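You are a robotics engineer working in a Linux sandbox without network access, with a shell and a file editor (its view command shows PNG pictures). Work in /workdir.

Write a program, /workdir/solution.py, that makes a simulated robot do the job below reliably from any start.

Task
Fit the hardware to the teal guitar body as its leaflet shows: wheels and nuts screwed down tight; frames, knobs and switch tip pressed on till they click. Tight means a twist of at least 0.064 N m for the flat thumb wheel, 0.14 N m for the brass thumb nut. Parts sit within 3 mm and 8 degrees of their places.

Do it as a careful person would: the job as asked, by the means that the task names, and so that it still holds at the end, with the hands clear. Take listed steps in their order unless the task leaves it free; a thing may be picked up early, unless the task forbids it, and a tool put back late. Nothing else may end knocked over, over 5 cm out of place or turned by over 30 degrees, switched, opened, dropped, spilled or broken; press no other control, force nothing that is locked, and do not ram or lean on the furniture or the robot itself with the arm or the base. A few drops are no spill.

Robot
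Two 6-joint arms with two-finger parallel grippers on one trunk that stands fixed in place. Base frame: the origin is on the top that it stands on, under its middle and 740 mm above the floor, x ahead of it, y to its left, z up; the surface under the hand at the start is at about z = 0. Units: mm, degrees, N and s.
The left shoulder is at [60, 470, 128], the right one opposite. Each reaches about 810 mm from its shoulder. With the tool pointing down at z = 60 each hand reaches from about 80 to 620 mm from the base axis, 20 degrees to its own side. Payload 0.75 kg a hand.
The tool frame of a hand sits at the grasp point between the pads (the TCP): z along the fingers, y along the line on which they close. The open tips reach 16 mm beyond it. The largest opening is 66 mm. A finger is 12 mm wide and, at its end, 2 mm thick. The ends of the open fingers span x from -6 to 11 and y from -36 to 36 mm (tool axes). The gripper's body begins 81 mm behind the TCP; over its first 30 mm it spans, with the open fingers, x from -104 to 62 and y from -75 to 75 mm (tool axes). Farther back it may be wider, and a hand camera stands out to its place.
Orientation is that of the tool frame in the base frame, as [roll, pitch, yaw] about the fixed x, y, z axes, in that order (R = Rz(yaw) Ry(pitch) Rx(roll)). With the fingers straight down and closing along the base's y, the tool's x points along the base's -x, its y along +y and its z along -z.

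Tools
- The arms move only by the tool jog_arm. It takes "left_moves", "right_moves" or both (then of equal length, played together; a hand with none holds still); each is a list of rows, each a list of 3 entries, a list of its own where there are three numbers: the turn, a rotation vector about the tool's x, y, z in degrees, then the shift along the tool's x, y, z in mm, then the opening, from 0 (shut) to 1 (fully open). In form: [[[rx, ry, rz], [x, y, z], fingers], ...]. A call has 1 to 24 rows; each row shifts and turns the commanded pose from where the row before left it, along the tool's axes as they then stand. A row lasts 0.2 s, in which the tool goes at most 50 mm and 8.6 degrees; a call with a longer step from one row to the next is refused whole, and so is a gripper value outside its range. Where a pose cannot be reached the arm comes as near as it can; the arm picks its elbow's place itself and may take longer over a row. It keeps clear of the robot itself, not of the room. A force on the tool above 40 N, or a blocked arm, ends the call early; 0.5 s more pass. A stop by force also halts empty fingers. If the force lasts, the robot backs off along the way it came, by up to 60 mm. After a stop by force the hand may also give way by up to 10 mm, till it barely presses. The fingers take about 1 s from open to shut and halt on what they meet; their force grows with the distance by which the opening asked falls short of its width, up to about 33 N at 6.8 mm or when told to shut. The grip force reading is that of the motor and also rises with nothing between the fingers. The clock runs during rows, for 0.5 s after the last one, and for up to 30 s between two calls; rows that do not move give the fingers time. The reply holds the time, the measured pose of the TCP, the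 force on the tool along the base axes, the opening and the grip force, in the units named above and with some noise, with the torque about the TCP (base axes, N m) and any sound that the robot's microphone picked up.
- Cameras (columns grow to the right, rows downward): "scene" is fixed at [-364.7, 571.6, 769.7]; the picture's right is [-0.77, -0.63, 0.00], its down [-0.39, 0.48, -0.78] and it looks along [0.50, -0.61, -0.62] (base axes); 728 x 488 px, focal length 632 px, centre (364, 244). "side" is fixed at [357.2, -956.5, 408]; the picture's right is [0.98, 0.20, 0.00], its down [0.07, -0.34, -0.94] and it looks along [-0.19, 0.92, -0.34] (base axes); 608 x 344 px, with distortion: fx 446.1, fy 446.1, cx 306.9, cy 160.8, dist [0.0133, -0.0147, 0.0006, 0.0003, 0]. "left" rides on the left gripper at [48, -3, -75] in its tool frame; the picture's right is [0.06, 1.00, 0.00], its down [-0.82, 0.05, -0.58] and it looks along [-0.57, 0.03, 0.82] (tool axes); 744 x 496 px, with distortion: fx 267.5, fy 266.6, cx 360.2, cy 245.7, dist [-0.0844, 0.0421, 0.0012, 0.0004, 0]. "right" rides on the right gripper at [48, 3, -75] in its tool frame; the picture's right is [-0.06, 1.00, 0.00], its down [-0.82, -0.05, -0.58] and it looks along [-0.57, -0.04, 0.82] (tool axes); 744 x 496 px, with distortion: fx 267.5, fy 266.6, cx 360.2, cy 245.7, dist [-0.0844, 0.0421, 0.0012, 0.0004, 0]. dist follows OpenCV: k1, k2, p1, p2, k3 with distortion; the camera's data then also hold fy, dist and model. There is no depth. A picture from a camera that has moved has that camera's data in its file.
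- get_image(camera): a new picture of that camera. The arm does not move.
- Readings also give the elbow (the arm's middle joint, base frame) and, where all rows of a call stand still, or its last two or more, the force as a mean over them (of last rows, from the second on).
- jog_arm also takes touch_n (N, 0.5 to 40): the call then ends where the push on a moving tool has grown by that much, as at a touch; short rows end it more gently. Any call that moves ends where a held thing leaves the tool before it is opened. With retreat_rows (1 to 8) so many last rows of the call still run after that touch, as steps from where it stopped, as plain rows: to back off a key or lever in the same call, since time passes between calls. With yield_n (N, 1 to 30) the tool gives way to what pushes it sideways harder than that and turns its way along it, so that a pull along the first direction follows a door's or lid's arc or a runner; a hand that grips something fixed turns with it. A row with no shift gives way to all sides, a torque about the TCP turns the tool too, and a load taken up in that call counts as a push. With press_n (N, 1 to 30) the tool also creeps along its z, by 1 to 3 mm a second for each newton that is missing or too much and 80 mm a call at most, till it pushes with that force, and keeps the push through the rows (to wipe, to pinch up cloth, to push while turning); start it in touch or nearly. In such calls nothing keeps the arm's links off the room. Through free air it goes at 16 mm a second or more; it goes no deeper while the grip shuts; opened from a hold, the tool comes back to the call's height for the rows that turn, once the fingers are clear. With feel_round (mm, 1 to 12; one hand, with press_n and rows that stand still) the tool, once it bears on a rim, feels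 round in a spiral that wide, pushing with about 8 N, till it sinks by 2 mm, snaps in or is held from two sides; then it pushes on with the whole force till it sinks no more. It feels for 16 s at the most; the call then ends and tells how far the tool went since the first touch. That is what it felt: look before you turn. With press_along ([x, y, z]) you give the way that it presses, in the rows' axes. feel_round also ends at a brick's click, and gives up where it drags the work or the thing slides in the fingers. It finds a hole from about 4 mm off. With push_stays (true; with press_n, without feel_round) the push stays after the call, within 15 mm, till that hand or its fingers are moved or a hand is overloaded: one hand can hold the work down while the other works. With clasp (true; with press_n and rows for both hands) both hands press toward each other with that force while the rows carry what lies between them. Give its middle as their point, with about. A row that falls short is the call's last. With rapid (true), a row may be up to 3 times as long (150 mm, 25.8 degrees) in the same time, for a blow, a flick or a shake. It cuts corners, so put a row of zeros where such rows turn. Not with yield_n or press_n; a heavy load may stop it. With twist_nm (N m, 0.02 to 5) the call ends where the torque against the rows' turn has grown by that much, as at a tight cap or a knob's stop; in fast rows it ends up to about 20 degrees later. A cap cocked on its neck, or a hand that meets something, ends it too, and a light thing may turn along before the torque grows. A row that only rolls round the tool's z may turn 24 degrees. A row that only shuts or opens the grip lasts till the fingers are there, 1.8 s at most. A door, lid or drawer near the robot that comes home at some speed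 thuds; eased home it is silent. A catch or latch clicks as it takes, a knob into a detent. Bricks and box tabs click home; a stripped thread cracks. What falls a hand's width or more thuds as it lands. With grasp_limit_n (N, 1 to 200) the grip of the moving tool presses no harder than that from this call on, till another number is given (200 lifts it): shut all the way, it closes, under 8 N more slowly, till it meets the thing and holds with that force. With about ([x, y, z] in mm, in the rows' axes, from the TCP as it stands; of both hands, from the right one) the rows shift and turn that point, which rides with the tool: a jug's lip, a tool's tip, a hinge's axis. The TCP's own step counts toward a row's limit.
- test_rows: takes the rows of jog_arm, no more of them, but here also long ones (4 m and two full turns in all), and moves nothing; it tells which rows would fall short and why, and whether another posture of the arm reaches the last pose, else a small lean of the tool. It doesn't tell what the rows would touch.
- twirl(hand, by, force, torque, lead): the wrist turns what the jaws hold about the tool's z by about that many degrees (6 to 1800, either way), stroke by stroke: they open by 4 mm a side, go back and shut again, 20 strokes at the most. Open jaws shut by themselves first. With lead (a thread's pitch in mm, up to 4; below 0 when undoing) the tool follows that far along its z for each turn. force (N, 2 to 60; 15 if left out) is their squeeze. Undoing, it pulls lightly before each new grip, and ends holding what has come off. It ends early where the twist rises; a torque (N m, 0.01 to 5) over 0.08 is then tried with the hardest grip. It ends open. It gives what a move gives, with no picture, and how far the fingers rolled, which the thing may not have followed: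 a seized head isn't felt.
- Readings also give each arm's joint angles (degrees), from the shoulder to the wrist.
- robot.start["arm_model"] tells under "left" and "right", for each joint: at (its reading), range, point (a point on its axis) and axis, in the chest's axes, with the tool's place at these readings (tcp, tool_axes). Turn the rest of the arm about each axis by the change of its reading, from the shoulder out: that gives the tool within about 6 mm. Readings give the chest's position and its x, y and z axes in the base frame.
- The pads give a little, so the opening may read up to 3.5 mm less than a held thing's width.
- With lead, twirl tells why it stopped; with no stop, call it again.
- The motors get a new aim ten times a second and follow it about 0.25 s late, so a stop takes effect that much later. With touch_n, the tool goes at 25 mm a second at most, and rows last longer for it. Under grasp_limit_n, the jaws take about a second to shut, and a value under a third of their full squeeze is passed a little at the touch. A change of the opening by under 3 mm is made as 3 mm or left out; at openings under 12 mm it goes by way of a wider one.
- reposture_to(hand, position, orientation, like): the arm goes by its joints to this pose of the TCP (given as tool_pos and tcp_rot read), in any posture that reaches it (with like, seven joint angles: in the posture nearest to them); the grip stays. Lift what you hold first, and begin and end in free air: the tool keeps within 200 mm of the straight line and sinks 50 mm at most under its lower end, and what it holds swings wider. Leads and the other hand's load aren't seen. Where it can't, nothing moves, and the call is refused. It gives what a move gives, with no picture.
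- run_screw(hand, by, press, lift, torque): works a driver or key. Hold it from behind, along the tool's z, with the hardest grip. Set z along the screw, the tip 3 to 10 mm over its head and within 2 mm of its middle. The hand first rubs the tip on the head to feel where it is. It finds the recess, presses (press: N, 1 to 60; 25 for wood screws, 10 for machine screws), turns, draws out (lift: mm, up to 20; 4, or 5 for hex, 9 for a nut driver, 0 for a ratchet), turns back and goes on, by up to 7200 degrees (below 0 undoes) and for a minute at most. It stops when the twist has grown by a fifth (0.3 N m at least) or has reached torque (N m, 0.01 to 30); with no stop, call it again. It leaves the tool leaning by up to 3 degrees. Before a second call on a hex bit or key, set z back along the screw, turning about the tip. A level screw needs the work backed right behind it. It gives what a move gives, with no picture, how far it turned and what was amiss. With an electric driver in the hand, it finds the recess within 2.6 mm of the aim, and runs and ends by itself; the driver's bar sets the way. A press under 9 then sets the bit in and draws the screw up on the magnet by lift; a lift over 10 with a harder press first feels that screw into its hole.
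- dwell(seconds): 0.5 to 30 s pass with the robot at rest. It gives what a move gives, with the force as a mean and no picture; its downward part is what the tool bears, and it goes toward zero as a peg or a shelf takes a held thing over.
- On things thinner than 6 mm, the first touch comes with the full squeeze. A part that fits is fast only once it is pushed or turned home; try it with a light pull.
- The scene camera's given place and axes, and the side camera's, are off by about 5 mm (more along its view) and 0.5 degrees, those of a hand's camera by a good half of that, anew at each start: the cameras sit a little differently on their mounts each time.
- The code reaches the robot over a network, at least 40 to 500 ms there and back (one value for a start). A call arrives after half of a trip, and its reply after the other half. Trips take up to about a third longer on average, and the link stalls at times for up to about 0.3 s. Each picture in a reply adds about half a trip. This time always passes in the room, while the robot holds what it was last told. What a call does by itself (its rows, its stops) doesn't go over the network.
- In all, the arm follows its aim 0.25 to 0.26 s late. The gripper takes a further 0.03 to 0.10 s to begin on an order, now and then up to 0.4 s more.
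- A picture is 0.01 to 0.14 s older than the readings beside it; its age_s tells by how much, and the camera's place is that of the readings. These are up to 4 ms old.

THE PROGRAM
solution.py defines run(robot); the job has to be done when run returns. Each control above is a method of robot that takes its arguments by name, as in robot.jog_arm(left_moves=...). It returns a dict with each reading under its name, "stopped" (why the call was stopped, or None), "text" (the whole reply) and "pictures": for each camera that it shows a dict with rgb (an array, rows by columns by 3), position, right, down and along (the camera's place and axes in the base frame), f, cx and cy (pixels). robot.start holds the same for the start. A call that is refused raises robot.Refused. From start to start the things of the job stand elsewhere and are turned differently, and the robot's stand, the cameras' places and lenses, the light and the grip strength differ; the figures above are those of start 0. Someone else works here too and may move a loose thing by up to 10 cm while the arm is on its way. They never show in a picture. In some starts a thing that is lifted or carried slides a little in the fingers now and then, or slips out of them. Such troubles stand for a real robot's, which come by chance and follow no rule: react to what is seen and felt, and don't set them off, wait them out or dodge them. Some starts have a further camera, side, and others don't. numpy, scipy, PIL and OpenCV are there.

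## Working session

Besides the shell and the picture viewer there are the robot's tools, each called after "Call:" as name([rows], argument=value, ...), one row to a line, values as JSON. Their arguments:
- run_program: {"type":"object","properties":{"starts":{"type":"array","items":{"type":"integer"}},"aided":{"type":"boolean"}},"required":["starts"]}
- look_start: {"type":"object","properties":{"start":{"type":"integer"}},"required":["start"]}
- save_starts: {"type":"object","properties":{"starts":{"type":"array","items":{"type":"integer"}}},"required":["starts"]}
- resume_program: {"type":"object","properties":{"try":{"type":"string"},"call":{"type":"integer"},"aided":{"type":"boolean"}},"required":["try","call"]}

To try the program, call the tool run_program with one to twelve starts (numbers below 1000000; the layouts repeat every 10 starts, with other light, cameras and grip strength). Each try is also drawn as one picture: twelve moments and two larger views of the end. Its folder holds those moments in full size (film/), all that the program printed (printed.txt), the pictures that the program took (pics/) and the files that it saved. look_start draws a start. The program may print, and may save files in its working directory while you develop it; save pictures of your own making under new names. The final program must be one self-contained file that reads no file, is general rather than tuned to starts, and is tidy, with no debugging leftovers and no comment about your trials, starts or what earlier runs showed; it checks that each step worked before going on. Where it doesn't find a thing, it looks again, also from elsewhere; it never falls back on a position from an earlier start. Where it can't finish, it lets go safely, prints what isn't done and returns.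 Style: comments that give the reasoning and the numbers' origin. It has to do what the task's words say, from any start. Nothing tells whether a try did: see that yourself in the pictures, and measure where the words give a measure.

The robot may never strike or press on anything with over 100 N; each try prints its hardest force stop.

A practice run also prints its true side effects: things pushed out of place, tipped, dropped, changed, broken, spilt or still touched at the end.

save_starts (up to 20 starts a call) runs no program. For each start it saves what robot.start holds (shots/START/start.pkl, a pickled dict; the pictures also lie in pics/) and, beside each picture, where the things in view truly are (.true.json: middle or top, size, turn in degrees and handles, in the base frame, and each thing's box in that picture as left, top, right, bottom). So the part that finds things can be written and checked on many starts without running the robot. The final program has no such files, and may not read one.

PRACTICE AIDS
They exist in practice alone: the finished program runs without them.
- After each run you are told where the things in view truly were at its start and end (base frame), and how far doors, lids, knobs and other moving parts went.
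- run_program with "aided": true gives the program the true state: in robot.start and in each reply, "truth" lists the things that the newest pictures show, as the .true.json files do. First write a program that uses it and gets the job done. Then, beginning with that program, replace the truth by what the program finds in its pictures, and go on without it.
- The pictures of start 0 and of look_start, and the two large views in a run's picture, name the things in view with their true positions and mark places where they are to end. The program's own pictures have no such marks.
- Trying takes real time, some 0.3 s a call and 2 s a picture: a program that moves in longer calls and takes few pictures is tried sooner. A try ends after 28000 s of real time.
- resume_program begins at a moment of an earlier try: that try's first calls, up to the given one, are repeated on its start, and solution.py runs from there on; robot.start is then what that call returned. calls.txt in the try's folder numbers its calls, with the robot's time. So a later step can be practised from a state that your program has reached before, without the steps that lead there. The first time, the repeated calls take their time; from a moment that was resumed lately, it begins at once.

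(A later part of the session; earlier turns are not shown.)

```bash
cd /workdir; cat mk.sh; wc -l src/*; ls runs | tail -3
```

```text
#!/bin/bash
# usage: mk.sh [dev script]  -> builds solution.py (without a script: the final file, with the #D lines stripped)
cd /workdir
if [ -z "$1" ]; then cat src/[0-9]*.py | grep -v '#D$' > solution.py; else cat src/[0-9]*.py dev/harness.py "$@" > solution.py; fi
python3 -m py_compile solution.py && wc -l solution.py
    75 src/1_base.py
   157 src/2_shapes.py
   155 src/3_models.py
   285 src/4_vision.py
   360 src/5_arm.py
   338 src/6_plan.py
   421 src/7_find.py
   590 src/8_job.py
  2381 total
028_start105
028_start107
028_start108
```

```bash
cd /workdir; ./mk.sh dev/all.py; cat dev/all.py; cat dev/harness.py
```

```text
2462 solution.py
def main(robot):
    job = Job(robot)
    try: job.run()
    finally:
        if job.bench: pickle.dump((job.bench.body, [(a.side, a.offsets, a.mount) for a in job.arms]), open('cal.pkl', 'wb'))
run = dev(main)


# ================================================================ DEV ONLY
import pickle, time, traceback, os
np.set_printoptions(precision=2, suppress=True, linewidth=220)
class Spy:
    def __init__(s, robot):
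        s._r = robot; s.start = robot.start; s.Refused = robot.Refused; s.log = []; s.n = 0; s.truth = {}; s.notes = open('notes.txt', 'w')
        s.take(robot.start)
    def take(s, r):
        s.last_truth = r.get('truth')
    def __getattr__(s, name):
        f = getattr(s._r, name)
        def g(**k):
            t = time.time()
            try: r = f(**k)
            except s.Refused as e:
                s.n += 1; note('REFUSED', name, e); raise
            s.n += 1
            if name == 'get_image': s.take(r)
            s.log.append((s.n, name, k, {a: b for a, b in r.items() if a != 'pictures'} if isinstance(r, dict) else r))
            if name != 'get_image' and 'every row is in reach' not in r['text']:
                txt = r['text'] if isinstance(r, dict) else str(r)
                ex = [l for l in txt.split('\n') if l and not l.startswith(('left_', 'right_', 'chest', 'clock', 'stops so far')) and 'joints allow' not in l]
                if ex or r.get('stopped'): note('  <', name if name != 'jog_arm' else '', *(f'{a}={np.round(b, 2) if a != "hand" else b}' for a, b in k.items() if not a.endswith('moves')), short(' | '.join(ex) or str(r.get('stopped'))))
            return r
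        return g
SPY = None
def short(t):
    for a, b in (('; the commanded pose is now the measured one', ' [cmd=meas]'), ("; the commanded pose now lies on the row's line, as far along as the tool got", ' [cmd on line]'), ('stopped in row', 'row'), (' (right hand)', ''), (' (left hand)', ''), ('tool went since the first touch', 'went'), ('the force on the tool changed by as much as was asked', 'touch'), ('the torque grew by the amount asked', 'twist'), ('it sank and bears again, or is held from two sides', 'sank')): t = t.replace(a, b)
    return t[:400]
def note(*a):
    print(f'[{SPY.n}]' if SPY else '', *a, file=SPY.notes if SPY else None, flush=True)
def fmt(T):
    return '(%.1f %.1f %.1f|%.1f %.1f %.1f)' % (*T[:3, 3], *Rotation.from_matrix(T[:3, :3]).as_euler('xyz', degrees=True))
def fv(T):
    v = to_vector(T); return '(%.2f %.2f %.2f|%.2f %.2f %.2f)' % (*v[:3], *(v[3:] / DEG))
def overlay(picture, items, name, zoom=2, crop=None):
    im = (255 * (picture.lens['rgb'] / 255.) ** .7).astype(np.uint8)[:, :, ::-1]
    im = cv2.resize(im, None, fx=zoom, fy=zoom, interpolation=cv2.INTER_CUBIC)
    for k, (shape, T) in enumerate(items):
        pts, _ = visible_edges(picture, shape, T, [it for j, it in enumerate(items) if j != k and hasattr(it[0], 'hides')])
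        for u, v in (picture.pixels(apply(T, pts)) + .5) * zoom - .5:
            cv2.circle(im, (int(u * 8), int(v * 8)), 6, [(0, 0, 255), (255, 0, 255), (0, 255, 0), (255, 128, 0)][k % 4], -1, cv2.LINE_AA, 3)
    if crop: im = im[crop[1] * zoom:crop[3] * zoom, crop[0] * zoom:crop[2] * zoom]
    cv2.putText(im, str(name), (4, 16), 0, .55, (0, 255, 255), 1)
    if name: cv2.imwrite(f'o_{SPY.n if SPY else 0:04d}_{name}.jpg', im, [1, 88])
    return im
KEPT = []
def keep(picture, tag='', **extra):
    KEPT.append(dict(n=SPY.n, tag=tag, data=picture.lens, camera=picture.camera, tool=getattr(picture, 'tool', None), q=getattr(picture, 'q', None), free=np.packbits(picture.free > 0), truth=SPY.last_truth, **extra))
def dev(main):
    def run(robot):
        global SPY
        SPY = Spy(robot); t = time.time(); c = time.process_time()
        try: main(SPY)
        except Exception: note(traceback.format_exc()); print(traceback.format_exc()[-700:])
        finally:
            note('real %.0f cpu %.0f' % (time.time() - t, time.process_time() - c))
            pickle.dump(SPY.log, open('log.pkl', 'wb')); pickle.dump(KEPT, open('kept.pkl', 'wb'))
    return run

def crop(p, items, at, name, size=360, **extra):
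    keep(p, name, **extra); r = max(75, 1.25 * np.abs(p.pixels(apply(items[0][1], corner_points(items[0][0]))) - p.pixels(np.array([at]))).max()) if items else 110
    uv = p.pixels(np.array([at]))[0]; z = size / 2 / r
    M = np.array([[z, 0, z * (r - uv[0])], [0, z, z * (r - uv[1])]])
    im = cv2.warpAffine((255 * (p.lens['rgb'] / 255) ** .7).astype(np.uint8)[:, :, ::-1], M, (size, size), flags=cv2.INTER_CUBIC)
    for k, (shape, T) in enumerate(items[:2]):
        pts, _ = visible_edges(p, shape, T, [it for j, it in enumerate(items) if j != k])
        for u, v in p.pixels(apply(T, pts)) @ M[:, :2].T + M[:, 2]: cv2.circle(im, (int(u * 8), int(v * 8)), 6, [(0, 0, 255), (255, 0, 255)][k], -1, cv2.LINE_AA, 3)
    cv2.putText(im, f'{SPY.n} {name}', (3, 14), 0, .5, (0, 255, 255), 1); cv2.imwrite(f'c_{SPY.n:04d}.jpg', im, [1, 90])
def truth_of(kind, T=None):
    ts = [t for t in SPY.log[-1][3].get('truth') or SPY.last_truth or [] if kind.name.split()[-1] == t['name'].split()[-1]]
    if T is not None: ts = sorted(ts, key=lambda t: norm(np.array(t['centre'][:2]) - T[:2, 3]))[:1]
    return ' '.join(f"T{t['centre'][:2]} yaw {t['yaw']} tilt {t['tilt']} z {t['foot_top_z']}" for t in ts)
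```

```bash
cd /workdir; cat src/8_job.py
```

```text
# ---------------------------------------------------------------- the job

# Body points, camera yaws and distances for the survey; each arm looks at its own half.
SURVEY_VIEWS = {
    "right": [((0, -40), 45, 260), ((0, -70), 100, 200), ((-70, -60), 0, 190), ((30, -60), 60, 165),
              ((-80, -90), 130, 165)],
    "left": [((0, 110), -45, 260), ((0, 90), -100, 200), ((-60, 110), 0, 190), ((50, 120), -60, 165),
             ((-60, 100), -130, 165)]}
ASTRAY = 5.0          # a hand that is this far to the side of its aim has slid off the post
STROKE = 160 * DEG    # the last joint turns this far each way, 20 degrees short of its stops
# The twist reading holds 0.09 to 0.14 N m of friction; beyond that, these leave more than is asked.
TIGHT = {THUMB_WHEEL: 0.25, THUMB_NUT: 0.31}


def level(T):
    return standing(*T[:2, 3], BODY_HEIGHT, heading(T))


def over_seat(step, height):
    """The pose, in the body's axes, of a step's part with its underside at this height."""
    return standing(*step.at, height, step.yaw)


class Job:
    def __init__(self, robot):
        self.robot, self.bench = robot, None
        self.sounds = []
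        self.arms = [Arm(robot, side, self.sounds) for side in ("right", "left")]
        self.arm = self.arms[0]   # the one at work
        self.body = None          # the body's pose in its last picture
        # The kind of part that it holds, that part's pose in the tool's axes and its width between the jaws.
        self.held = self.grip = self.span = None
        self.taken_at = None      # where that part was when the jaws shut on it
        self.offers = 0           # how often the part has been brought to its place in this grip
        self.placed = False       # whether the present step's part is on its post or in its cavity
        self.thread = None        # the angle that a part which has caught its thread has yet to turn
        self.lost = None          # the point at which a part went missing, till it is looked for

    # -------- getting about and looking

    def go(self, arm, T):
        """Travel with one arm, after the other has made way."""
        terrain = self.bench.terrain()
        if arm is not self.arm:
            travel(self.arm, terrain, parking(self.arm))
        self.arm = arm
        load = apply(self.grip, corner_points(self.held.shape)) if self.held else np.zeros((0, 3))
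        travel(arm, terrain, T, load)

    def view(self, arm, point, distance, yaw=0.0, pitch=0.0):
        """A list with a picture of the point, which is empty if the arm cannot get to see it."""
        if not self.held:
            arm.opening = FULL_OPENING
        try:
            if arm is not self.arm:
                self.go(self.arm, parking(self.arm))
            self.go(arm, viewpoint(arm, self.bench.terrain(), np.array(point, float), distance, yaw, pitch))
        except NoWay:
            return []
        return [arm.look()]

    def survey(self):
        """Find the cameras' mounts, the body, the joints' offsets and the leaflet."""
        for arm in self.arms:
            self.arm, arm.offsets = arm, np.zeros(6)
            first = find_mount(arm.snap(), arm.told_mount, arm.width)
            arm.follow([parking(arm)])
            second = find_mount(arm.snap(), arm.told_mount, arm.width)
            arm.mount, support = max(first, second, key=lambda found: found[1])
            note(arm.side, 'mount', round(first[1], 2), round(second[1], 2), fv(inv(first[0]) @ second[0]))   #D
            if support < 0.4:
                raise Trouble(f"the {arm.side} hand's camera does not show its fingers")
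        scene = Picture(self.robot.get_image(camera="scene")["pictures"]["scene"])
        survey = Survey(self.arms, search_body(scene))
        self.bench = Bench(self.arms, survey.body)
        card_views = []
        for arm in self.arms:
            sights = 0
            for at, yaw, distance in SURVEY_VIEWS[arm.side] * 2:
                for picture in self.view(arm, apply(survey.body, (*at, 0)), distance, yaw * DEG):
                    found = spot_body_roughly(picture, survey.body if sights else search_body(picture))
                    if found.support > 0.7:
                        survey.add(arm, picture, found)
                        self.bench.body, sights = level(survey.body), sights + 1
                    else: note('survey', arm.side, fv(inv(survey.body) @ found.pose), round(found.support, 2))   #D
                if sights == len(SURVEY_VIEWS[arm.side]):
                    break
            if sights < 2:
                raise Trouble(f"the {arm.side} hand's camera does not find the guitar")
            side, behind = np.sign(arm.shoulder[1]), survey.body[0, 3] + 240
            card_views += self.view(arm, (behind, 90 * side, 90), 330, -20 * DEG * side, -35 * DEG)
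        for picture in card_views:
            picture.arm.locate(picture)
        self.bench.find_card(card_views)
        note('body', fmt(self.bench.body), 'card', fmt(self.bench.card), [arm.offsets / DEG for arm in self.arms])   #D

    def find_body(self):
        """Look for the body anew, from high over where it was."""
        for yaw in np.array([45, 100, 0]) * DEG * -np.sign(self.arm.shoulder[1]):
            for picture in self.view(self.arm, self.bench.body[:3, 3], 280, yaw):
                start = search_body(picture)
                found = spot_body_roughly(picture, start, self.bench.fitted(start))
                note('find body', fmt(found.pose), round(found.support, 2))   #D
                if found.support > 0.6:
                    self.bench.body = level(found.pose)
                    return

    def scan(self, yaw=0.0, distance=240):
        """Pictures of the bench on both sides of the guitar, and between it and the trunk."""
        pictures = []
        for arm in sorted(self.arms, key=lambda arm: arm is not self.arm):
            side = np.sign(arm.shoulder[1])
            row = [(x, 305 * side - 25) for x in range(610, 0, -65)]
            for at in row + [(70, 170 * side), (140, 130 * side), (110, 50 * side)]:
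                pictures += self.view(arm, (*at, 0), distance, -yaw * side, 15 * DEG)
        return pictures

    def look_around(self, point, radius=50):
        """Pictures from all round a point, with the nearer arm."""
        arm = min(self.arms, key=lambda arm: norm(arm.shoulder - point))
        ring = np.array([(1, 0), (0, 1), (-1, 0), (0, -1), (0, 0)]) * radius + point[:2]
        return [picture for i, at in enumerate(ring)
                for picture in self.view(arm, (*at, 0), 215, (i % 3 - 1) * 30 * DEG, 10 * DEG)]

    def seek(self, kind):
        """Find the missing parts of a kind: first where one was lost, then all over."""
        bench, point = self.bench, self.lost
        searches = [lambda: self.look_around(bench.body[:3, 3], 90) + self.scan(),
                    lambda: self.scan(50 * DEG, 200)]
        if point is not None:
            searches[:0] = [lambda: self.look_around(point), lambda: self.look_around(point, 120)]
            if point[2] > BODY_HEIGHT:
                bench.fallen.add(kind)
        for search_there in searches:
            pictures = search_there()
            for picture in pictures: keep(picture, 'seek', side=picture.arm.side)   #D
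            bench.find_parts(pictures)
            self.lost = None
            note('seek', kind.name, [fmt(part.pose) for part in bench.spare(kind)], truth_of(kind))   #D
            if not bench.missing(kind):
                break
        if not bench.spare(kind):
            raise Stuck("it is nowhere to be seen")

    # -------- taking up and putting down

    def forget(self, part):
        """Have a part looked for anew, where it last was."""
        self.bench.loose.remove(part)
        self.lost = middle(part.kind, part.pose)

    def plan(self, step):
        """The spare part that is easiest to bring to a step's place, and its next transfer."""
        options = [(plan(self.arms, self.bench, part, step), part) for part in self.bench.spare(step.kind)]
        way, part = min(options, key=lambda option: option[0].cost)
        if not np.isfinite(way.cost):
            way = plan_shove(self.arms, self.bench, part)
        if way is None:
            self.bench.doubted.append(part)
            self.forget(part)
            raise Stuck("it lies where no hand can take it")
        note('plan', part.kind.name, way.arm.side, round(way.cost, 1), fmt(part.pose), 'tool', fmt(way.pick @ DOWN), way.purpose, way.purpose != 'fit' and fmt(way.goal) or '')   #D
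        return part, way

    def fetch(self, step):
        """Get a part into a hand that can fit it, with new grips on the way if need be."""
        for _ in range(10):
            if self.lost is not None or not self.bench.spare(step.kind):
                self.seek(step.kind)
            part, way = self.plan(step)
            if not self.grasp(part, way):
                continue
            if way.purpose == "shove":
                self.shove(way)
                continue
            self.arm.move(shift(z=30) @ self.arm.tool, 8)
            self.check_grip()
            if way.purpose == "fit":
                return
            self.put_down([way.goal])
        raise Trouble("it could not be got into a hand")

    def grasp(self, part, way):
        """Shut the fingers on a part; False if a close look calls for a new plan."""
        arm, kind, bench = way.arm, part.kind, self.bench
        part.pose, hold = way.start, inv(way.start) @ way.pick
        arm.opening = way.opening
        self.go(arm, shift(z=PICK_RISE) @ way.pick)
        floors = bench.floors(part)
        # The scan's pictures place a part to 10 mm, this hand's first one to 1 mm.
        for reach in (14, 3):
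            picture = arm.look()
            found = spot(picture, kind, part.pose, reach, floors)
            note('spot', fv(inv(part.pose) @ found.pose), 'z %.1f' % underside(kind, found.pose), round(found.support / kind.clarity, 2), found.count, truth_of(kind, found.pose))   #D
            crop(picture, [(kind.shape, found.pose)], middle(kind, found.pose), 'spot', P=found.pose)   #D
            # A long part that has been moved lengthwise still half matches, and so does one in deep
            # shadow; the latter is found at the same spot again.  A circle matches a third at most.
            circle = kind.spins == ROUND and lean(found.pose) < 8 * DEG
            if found.support < (0.52 if circle or bench.doubts(kind, part.pose) else 0.75) * kind.clarity:
                bench.doubted.append(part)
                self.forget(part)
                return False
            turned, part.pose = norm(to_vector(inv(part.pose) @ found.pose)[3:]), found.pose
            if turned > 12 * DEG or not (arm.reaches(part.pose @ hold) and arm.allows(part.pose @ hold)):
                return False
            if reach > 3:
                arm.move(shift(z=22) @ part.pose @ hold)
        # From here on the fingers may move it, so after any trouble it has to be looked for.
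        self.forget(part)
        bench.missed.append(part.pose @ hold)
        arm.ease(part.pose @ hold)
        note('at grip', arm.miss(part.pose @ hold))   #D
        self.shut(kind, part.pose, way.span, way.opening if way.purpose == "shove" else way.span + 3)
        note('shut', arm.width, arm.miss(part.pose @ hold))   #D
        bench.missed.pop()
        self.lost, self.offers = None, 0
        return True

    def shut(self, kind, T, span, widest):
        self.arm.set_fingers(0)
        self.held, self.grip, self.span = kind, squared(kind, inv(self.arm.tool) @ T), span
        self.taken_at = self.arm.tool @ self.grip
        self.check_grip()
        if self.arm.width > widest:
            self.let_go()
            raise Trouble("the fingers have caught something else")

    def holding(self):
        """The pads give by up to 3.5 mm; jaws that are closer than that hold nothing."""
        return self.arm.width > max(self.span - 5, self.span / 2)

    def check_grip(self):
        if not self.holding():
            raise Trouble("it is not between the fingers")

    def shove(self, way):
        """Draw a pinched part across the bench, just clear of it, and let it go there."""
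        arm, start = self.arm, self.arm.tool
        end = shift(*way.goal[:3, 3] - way.start[:3, 3]) @ start
        up, over = shift(z=4) @ start, shift(z=4) @ end
        try:
            arm.follow([up] + arm.line(over, 8, up) + [end], touching=True)
            note('shoved', arm.miss(end), arm.force, arm.width)   #D
        finally:   # a pinch is no grip to go on with
            self.lost = apply(arm.tool, PAD)
            self.let_go()

    def see_held(self, pictures):
        """Add a picture to those of the held part, and fit its pose between the fingers in all."""
        self.check_grip()
        pictures.append(self.arm.look())
        found = spot_in_hand(pictures, self.held, self.grip)
        note('in hand', fv(shift(*-PAD) @ found.pose @ inv(self.grip) @ shift(*PAD)), round(found.support, 2), found.count, 'w', self.arm.width)   #D
        if norm(middle(self.held, found.pose) - middle(self.held, self.grip)) > 2:   # it has slid
            self.grip = found.pose
        return found

    def suiting(self, goals, rise):
        """Of these poses for the held part and all their spins, the one that suits its grip best."""
        kind, terrain = self.held, self.bench.terrain()
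        goals = np.concatenate([spun(kind, goal) for goal in goals])
        cost, _ = effort(self.arm, terrain, kind, goals @ inv(self.grip), kind.width + SHUT_GAP, rise)
        return goals[cost.argmin()] if np.isfinite(cost.min()) else None

    def put_down(self, spots=()):
        """Put the held part on the bench, at one of these spots if the grip allows."""
        arm, kind = self.arm, self.held
        self.grip = self.see_held([]).pose
        goal = self.suiting(spots, PICK_RISE) if spots else None
        if goal is None:
            free = free_spots(self.bench.terrain(), kind)
            goal = self.suiting(free, PICK_RISE)
        if goal is None:
            # It has turned too far in the fingers to be laid flat, so it is set on its lowest corner.
            hanging = pose((DOWN @ self.grip)[:3, :3])
            hanging = shift(z=-underside(kind, hanging)) @ hanging
            goal = self.suiting([shift(*T[:2, 3]) @ hanging for T in free], PICK_RISE)
        if goal is None:
            raise Trouble("there is no place to put it down")
        self.go(arm, shift(z=30) @ goal @ inv(self.grip))
        self.grip = self.see_held([]).pose
        for height in (20, 13, 6):
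            arm.move(shift(z=height) @ goal @ inv(self.grip))
        arm.lower(goal @ inv(self.grip), 12)
        note('put down', fmt(goal), 'sunk %.1f' % -arm.miss(goal @ inv(self.grip))[2])   #D
        self.bench.loose.append(Part(kind, shift(*arm.miss(goal @ inv(self.grip))[:2]) @ goal))
        self.let_go()

    def let_go(self):
< truncated 21 characters >m
        arm.relax()
        arm.set_fingers(max(arm.width + 1.5, self.span) + RELEASE_GAP)
        self.held = None
        arm.move(shift(z=35) @ arm.tool, 8)

    # -------- fitting

    def see_place(self, picture, step, seat, hiding, reach=0):
        """Where a picture shows the pose seat, which is in the body's axes."""
        body = self.body
        found = spot_body(picture, body, self.bench.fitted(np.eye(4)), hiding, reach)
        note('  body', fv(inv(body @ seat) @ found.pose @ seat), round(found.support, 2), found.count)   #D
        if found.support < 0.5:
            crop(picture, [(BODY, found.pose)], found.pose[:3, 3], 'nobody') if 0 else keep(picture, 'nobody', B=body)   #D
            self.find_body()
            raise Trouble("the guitar is not where it was")
        self.body, self.bench.body = found.pose, level(found.pose)
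        if step.kind is not CREAM_FRAME or self.placed:
            return self.body @ seat
        # A frame has to go over its pickup, which has a millimetre of play in its cavity.
        pickup = self.body @ seat @ shift(z=-CAVITY_DEPTH)
        found = fit([picture], PICKUP, pickup, (0.7, 0.7, 0.1, 0.003, 0.003, 0.02), hiding, (3, 2, 1.5))
        note('  pickup', fv(inv(pickup) @ found.pose), round(found.support, 2))   #D
        return found.pose @ shift(z=CAVITY_DEPTH)

    def align(self, step):
        """Bring the held part over its place; returns its pose when seated.

        Part and place are measured in one picture, so the arm's own errors drop out.
        """
        arm, above = self.arm, step.entry - step.seat
        self.offers += 1
        goal = self.suiting([self.bench.seat(step)], above + HOVERS[0])
        if goal is None or self.offers > 3:
            self.put_down()
            raise Trouble("the grip does not suit the place")
        self.body, seat = self.bench.body, inv(self.bench.body) @ goal
        self.go(arm, shift(z=above + HOVERS[0]) @ goal @ inv(self.grip))
        pictures = []
        for height in HOVERS:
            found = self.see_held(pictures)
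            picture, hiding = pictures[-1], [(step.kind.shape, pictures[-1].tool @ found.pose)]
            goal = self.see_place(picture, step, seat, hiding, 12 if height == HOVERS[0] else 0)
            if height in (HOVERS[0], HOVERS[-1]): crop(picture, hiding + [(BODY, self.body)] + self.bench.fitted(self.body), middle(step.kind, hiding[0][1]), 'align', P=hiding[0][1], B=self.body, G=self.grip)   #D
            # A part on a thread has to turn about the hand's own axis.
            askew = step.finish == "screw" and lean(DOWN @ found.pose) > 5 * DEG
            if found.support < 0.6 * step.kind.clarity or askew or not arm.reaches(goal @ inv(found.pose)):
                self.put_down()
                raise Trouble("it has turned in the fingers")
            if height > HOVERS[-1]:
                arm.move(shift(z=above + HOVERS[len(pictures)]) @ goal @ inv(found.pose))
        self.grip = found.pose
        return goal

    def insert(self, step, goal):
        """Lower the held part onto its post or into its cavity, till it rests."""
        arm, depth = self.arm, step.entry - step.rest
        entry = shift(z=step.entry - step.seat) @ goal @ inv(self.grip)
        deepest = depth + (3 if step.finish == "press" else 5)
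        self.sounds.clear()
        arm.ease(shift(z=3) @ entry, heights=(0,), tolerance=(0.9, 0.9, 2.5))
        note('hover', arm.miss(entry))   #D
        sunk = arm.lower(entry, deepest)
        # A part's height between the fingers is known to 3 mm, which is all that a nut sinks.
        needed = depth - 3.5
        if step.kind is PICKGUARD:
            needed = depth - 2      # on one pin alone it gets half way
        elif step.finish == "press" or step.kind is SWITCH_RING:
            needed = 0.4 * depth    # well on its way; the fingertips may meet the body before the ring does
        if sunk < min(needed, 3.5) or (sunk < 1.5 and self.offers > 1):
            needed += min(sunk, 0)
            arm.feel()
            note('felt', arm.miss(entry), arm.force)   #D
            if norm(arm.miss(entry)[:2]) < ASTRAY:
                sunk = arm.lower(shift(*arm.miss(entry)[:2]) @ entry, deepest)
        note('lowered', arm.miss(entry), 'of %.1f' % depth, truth_of(step.kind, goal))   #D
        self.check_grip()
        beside = norm(arm.miss(entry)[:2]) > ASTRAY or (sunk > deepest and step.finish != "press")
        if sunk < needed or beside:
            raise Trouble("it did not go onto its place")
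        self.placed = True

    def regrip(self, step):
        """Take hold of a part on its post from straight above; on a thread, turned back for a stroke."""
        arm, kind = self.arm, step.kind
        height = step.rest if self.thread is None else step.seat + max(self.thread, 0) / (2 * np.pi)
        seat = over_seat(step, height)
        hold = shift(z=kind.grip) @ DOWN @ shift(*-PAD)
        # Any wider, the fingers would sweep the frame beside a wheel.
        opening = kind.width + (8 if kind is THUMB_WHEEL else 13)
        if self.held:
            arm.relax()
            arm.set_fingers(opening)
            self.held = None
            arm.roll(-STROKE - arm.q[5], self.grip[0, 3])
        else:
            self.body, hold = self.bench.body, turn(2, ACROSS) @ hold
            tools, roll = spun(kind, self.body @ seat) @ hold, -STROKE * (step.finish == "screw")
            costs = {arm: strain(arm, tools, 25) + np.abs(arm.angles(tools)[:, 5] - roll)
                     for arm in self.arms}
            arm = min(costs, key=lambda arm: costs[arm].min())
            arm.opening = opening
            self.go(arm, shift(z=25) @ tools[costs[arm].argmin()])
        place = self.see_place(arm.look(), step, seat, [(kind.shape, self.body @ seat)], 6)
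        spin = heading(inv(place) @ arm.tool @ inv(hold))
        place = place @ turn(2, spin if kind.spins == ROUND else spin - wrap(spin, np.pi))
        # From the pads' edge, 3 mm off their middle, the fingers walk off the part under load.
        off = apply(inv(place @ hold) @ arm.tool, PAD) - PAD
        note('regrip', off, truth_of(kind, place))   #D
        if np.any(np.abs(off) > (2, 2.5, 2)):
            arm.follow([shift(z=z) @ place @ hold for z in (12, 24, 24, 20) if z > -off[2] - 5])
            arm.ease(place @ hold)
            note('  again', apply(inv(place @ hold) @ arm.tool, PAD) - PAD)   #D
        self.shut(kind, place, kind.width, kind.width + 3)

    def clicked(self):
        """A catch snaps as it takes and pops as it lets go."""
        sounds = re.findall("snap|click|pop", " ".join(self.sounds))
        return bool(sounds) and sounds[-1] != "pop"

    def press(self, step):
        """Push harder and harder till the part clicks; if it does not, once more in a new grip."""
        for last_try in (False, True):
            if not self.held:
                self.regrip(step)
            arm, start = self.arm, self.arm.tool
            # From about 28 N on, a part only slides in the fingers.
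            for force in range(12, 29, 4):
                if self.clicked() or arm.force[2] > 28:
                    break
                arm.push(shift(z=arm.miss(start)[2]) @ start, force)
                note('push', force, arm.miss(start), arm.force, arm.width, self.sounds)   #D
            if last_try and not self.clicked():
                self.placed = False
                break
            self.let_go()
            if self.clicked():
                return
        raise Trouble("it did not click")

    def stroke(self, step, angle, **options):
        """Turn the part by up to this angle, with a new grip if need be; False if the twist stops it."""
        # Fingers that slip walk off the part; those that hold stay within 4 mm.
        if (not self.held or STROKE - self.arm.q[5] < min(angle, 70 * DEG)
                or norm((self.arm.tool @ self.grip - self.taken_at)[:2, 3]) > 4.5):
            self.regrip(step)
        arm, before = self.arm, self.arm.q[5]
        free = arm.roll(min(angle, STROKE - before), self.grip[0, 3], **options)
        self.thread -= arm.q[5] - before
        self.check_grip()
        return free

    def catch_thread(self, step):
        """Give the part its first turn before letting go of it, and try it with a light pull."""
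        if not self.held:
            self.regrip(step)
        arm, before = self.arm, self.arm.q[5]
        arm.roll(STROKE - before, self.grip[0, 3], twist_nm=0.1)
        if arm.tug():
            self.placed = False
            raise Trouble("it has not caught its thread")
        self.thread = (step.rest - step.seat) * 2 * np.pi - (arm.q[5] - before)

    def screw(self, step):
        """Turn a part down its thread, which has a pitch of 1 mm, and tighten it."""
        if self.thread is None:
            self.catch_thread(step)
        # Fast strokes overshoot, so they end 30 degrees before the seat; the twist stop is a guard.
        for _ in range(12):
            if self.thread < 35 * DEG:
                break
            free = self.stroke(step, self.thread - 30 * DEG, twist_nm=0.1)
            note('stroke left %.0f tw %.2f w %.1f' % (self.thread / DEG, self.arm.twist, self.arm.width), self.arm.force, truth_of(step.kind, self.arm.tool))   #D
            if not free and self.thread < np.pi:
                break
        twists, doubted = [0, 0], False
        for _ in range(150):
            self.stroke(step, 3 * DEG)
            twists.append(self.arm.twist)
            # A single reading is noisy by 0.05 N m.
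            if max(twists[-1] - 0.05, np.mean(twists[-3:])) > TIGHT[step.kind]:
                note('tight %.0f' % (self.thread / DEG), np.array(twists[-12:]), self.arm.width, 'x %.1f' % self.grip[0, 3], truth_of(step.kind, self.arm.tool))   #D
                self.let_go()
                # Long before the seat, the twist may come from a finger that has caught on something.
                if self.thread < 200 * DEG or doubted:
                    return
                twists, doubted = [0, 0], True
        note('not tight', np.array(twists))   #D
        self.placed = not self.arm.tug()
        raise Trouble("it does not get tight")

    def examine(self, step):
        """Whether a step's part lies at its place, as seen from up to four sides.

        If not, it is put among the loose parts where it is seen, or else counted as lost.
        """
        kind, seat, seen = step.kind, over_seat(step, step.seat), []
        for yaw in (None, 70, -70, 0):
            self.body = self.bench.body
            point = middle(kind, self.body @ seat)
            for picture in [self.arm.look()] if yaw is None else self.view(self.arm, point, 150, yaw * DEG):
                place = self.see_place(picture, step, seat, [(kind.shape, self.body @ seat)], 6)
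                found = spot_seated(picture, step, place, self.bench.fitted(self.body))
                off = inv(place) @ found.pose
                note('inspect', fv(off), round(found.support / kind.clarity, 2), found.count, truth_of(kind, place))   #D
                crop(picture, [(kind.shape, found.pose)], middle(kind, found.pose), 'done', P=found.pose, B=self.body)   #D
                if found.support > 0.7 * kind.clarity:
                    # A single picture gives the height to 2.5 mm and the tilt to 3 degrees.
                    rims = corner_points(kind.shape)
                    rises = apply(off, rims)[:, 2] - rims[:, 2] - (step.rest - step.seat)
                    if (norm(off[:2, 3]) < 3 and off[2, 3] > -4 and rises.mean() < 2.5 and rises.max() < 5
                            and lean(off) < 6 * DEG):
                        self.lost = None
                        return True
                    seen.append(found)
        if seen:
            self.bench.loose.append(Part(kind, max(seen, key=lambda found: found.support).pose))
        self.lost = None if seen else point
        return False

    def mount(self, step):
        """Carry out a step, or go on with it from where trouble cut it short."""
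        note('=====', STEPS.index(step), step.kind.name, self.held and 'held' or '', self.placed and 'placed' or '')   #D
        if not self.placed and self.lost is not None:
            # A part that left the hand right over its place may have fallen into it.
            self.placed = norm(self.lost[:2] - self.bench.seat(step)[:2, 3]) < 25 and self.examine(step)
        if not self.placed:
            self.thread = None
            if not self.held:
                self.fetch(step)
            self.insert(step, self.align(step))
        if step.finish == "press":
            self.press(step)
        elif step.finish == "screw":
            self.screw(step)
        else:
            if self.held:
                self.let_go()
            self.placed = self.examine(step)
            if not self.placed:
                raise Trouble("it does not sit in its place")
        self.bench.done.append(step)
        self.placed, self.thread, self.lost = False, None, None

    def back_off(self):
        """After trouble, get the hand clear: with its part, if it has one that is not yet in place."""
        arm = self.arm
        arm.relax()
        if self.held and not self.holding():
            self.placed, self.lost = False, apply(arm.tool, PAD)
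        if self.held and (self.placed or not self.holding()):
            self.let_go()
        elif arm.reaches(shift(z=30) @ arm.tool):
            arm.move(shift(z=30) @ arm.tool, 8)

    def persist(self, action, attempts):
        """Do something, again and again if it meets with trouble."""
        used = 0
        while True:
            try:
                if used:
                    self.back_off()
                return action()
            except Trouble as trouble:
                note('TROUBLE', trouble)   #D
                used += trouble.weight
                if used >= attempts:
                    raise

    def withdraw(self):
        """End with empty hands, clear of the work."""
        if self.held:
            self.back_off()
        if self.held:
            self.put_down()
        if self.bench:
            self.go(self.arm, parking(self.arm))

    def run(self):
        steps = list(STEPS)
        try:
            self.persist(self.survey, 3)
            self.persist(lambda: self.bench.find_parts(self.scan()), 3)
            note('missing', [kind.name for kind in KINDS if self.bench.missing(kind)])   #D
            while steps:
                self.persist(lambda: self.mount(steps[0]), 14)
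                steps.pop(0)
        except Trouble as trouble:
            print(f"Stopped at the {steps[0].kind.name}: {trouble}.")
            print("Not fitted:", ", ".join(step.kind.name for step in steps))
        try:
            self.persist(self.withdraw, 3)
        except Trouble as trouble:
            print(f"The hand is not clear: {trouble}.")


def run(robot):
    Job(robot).run()
```

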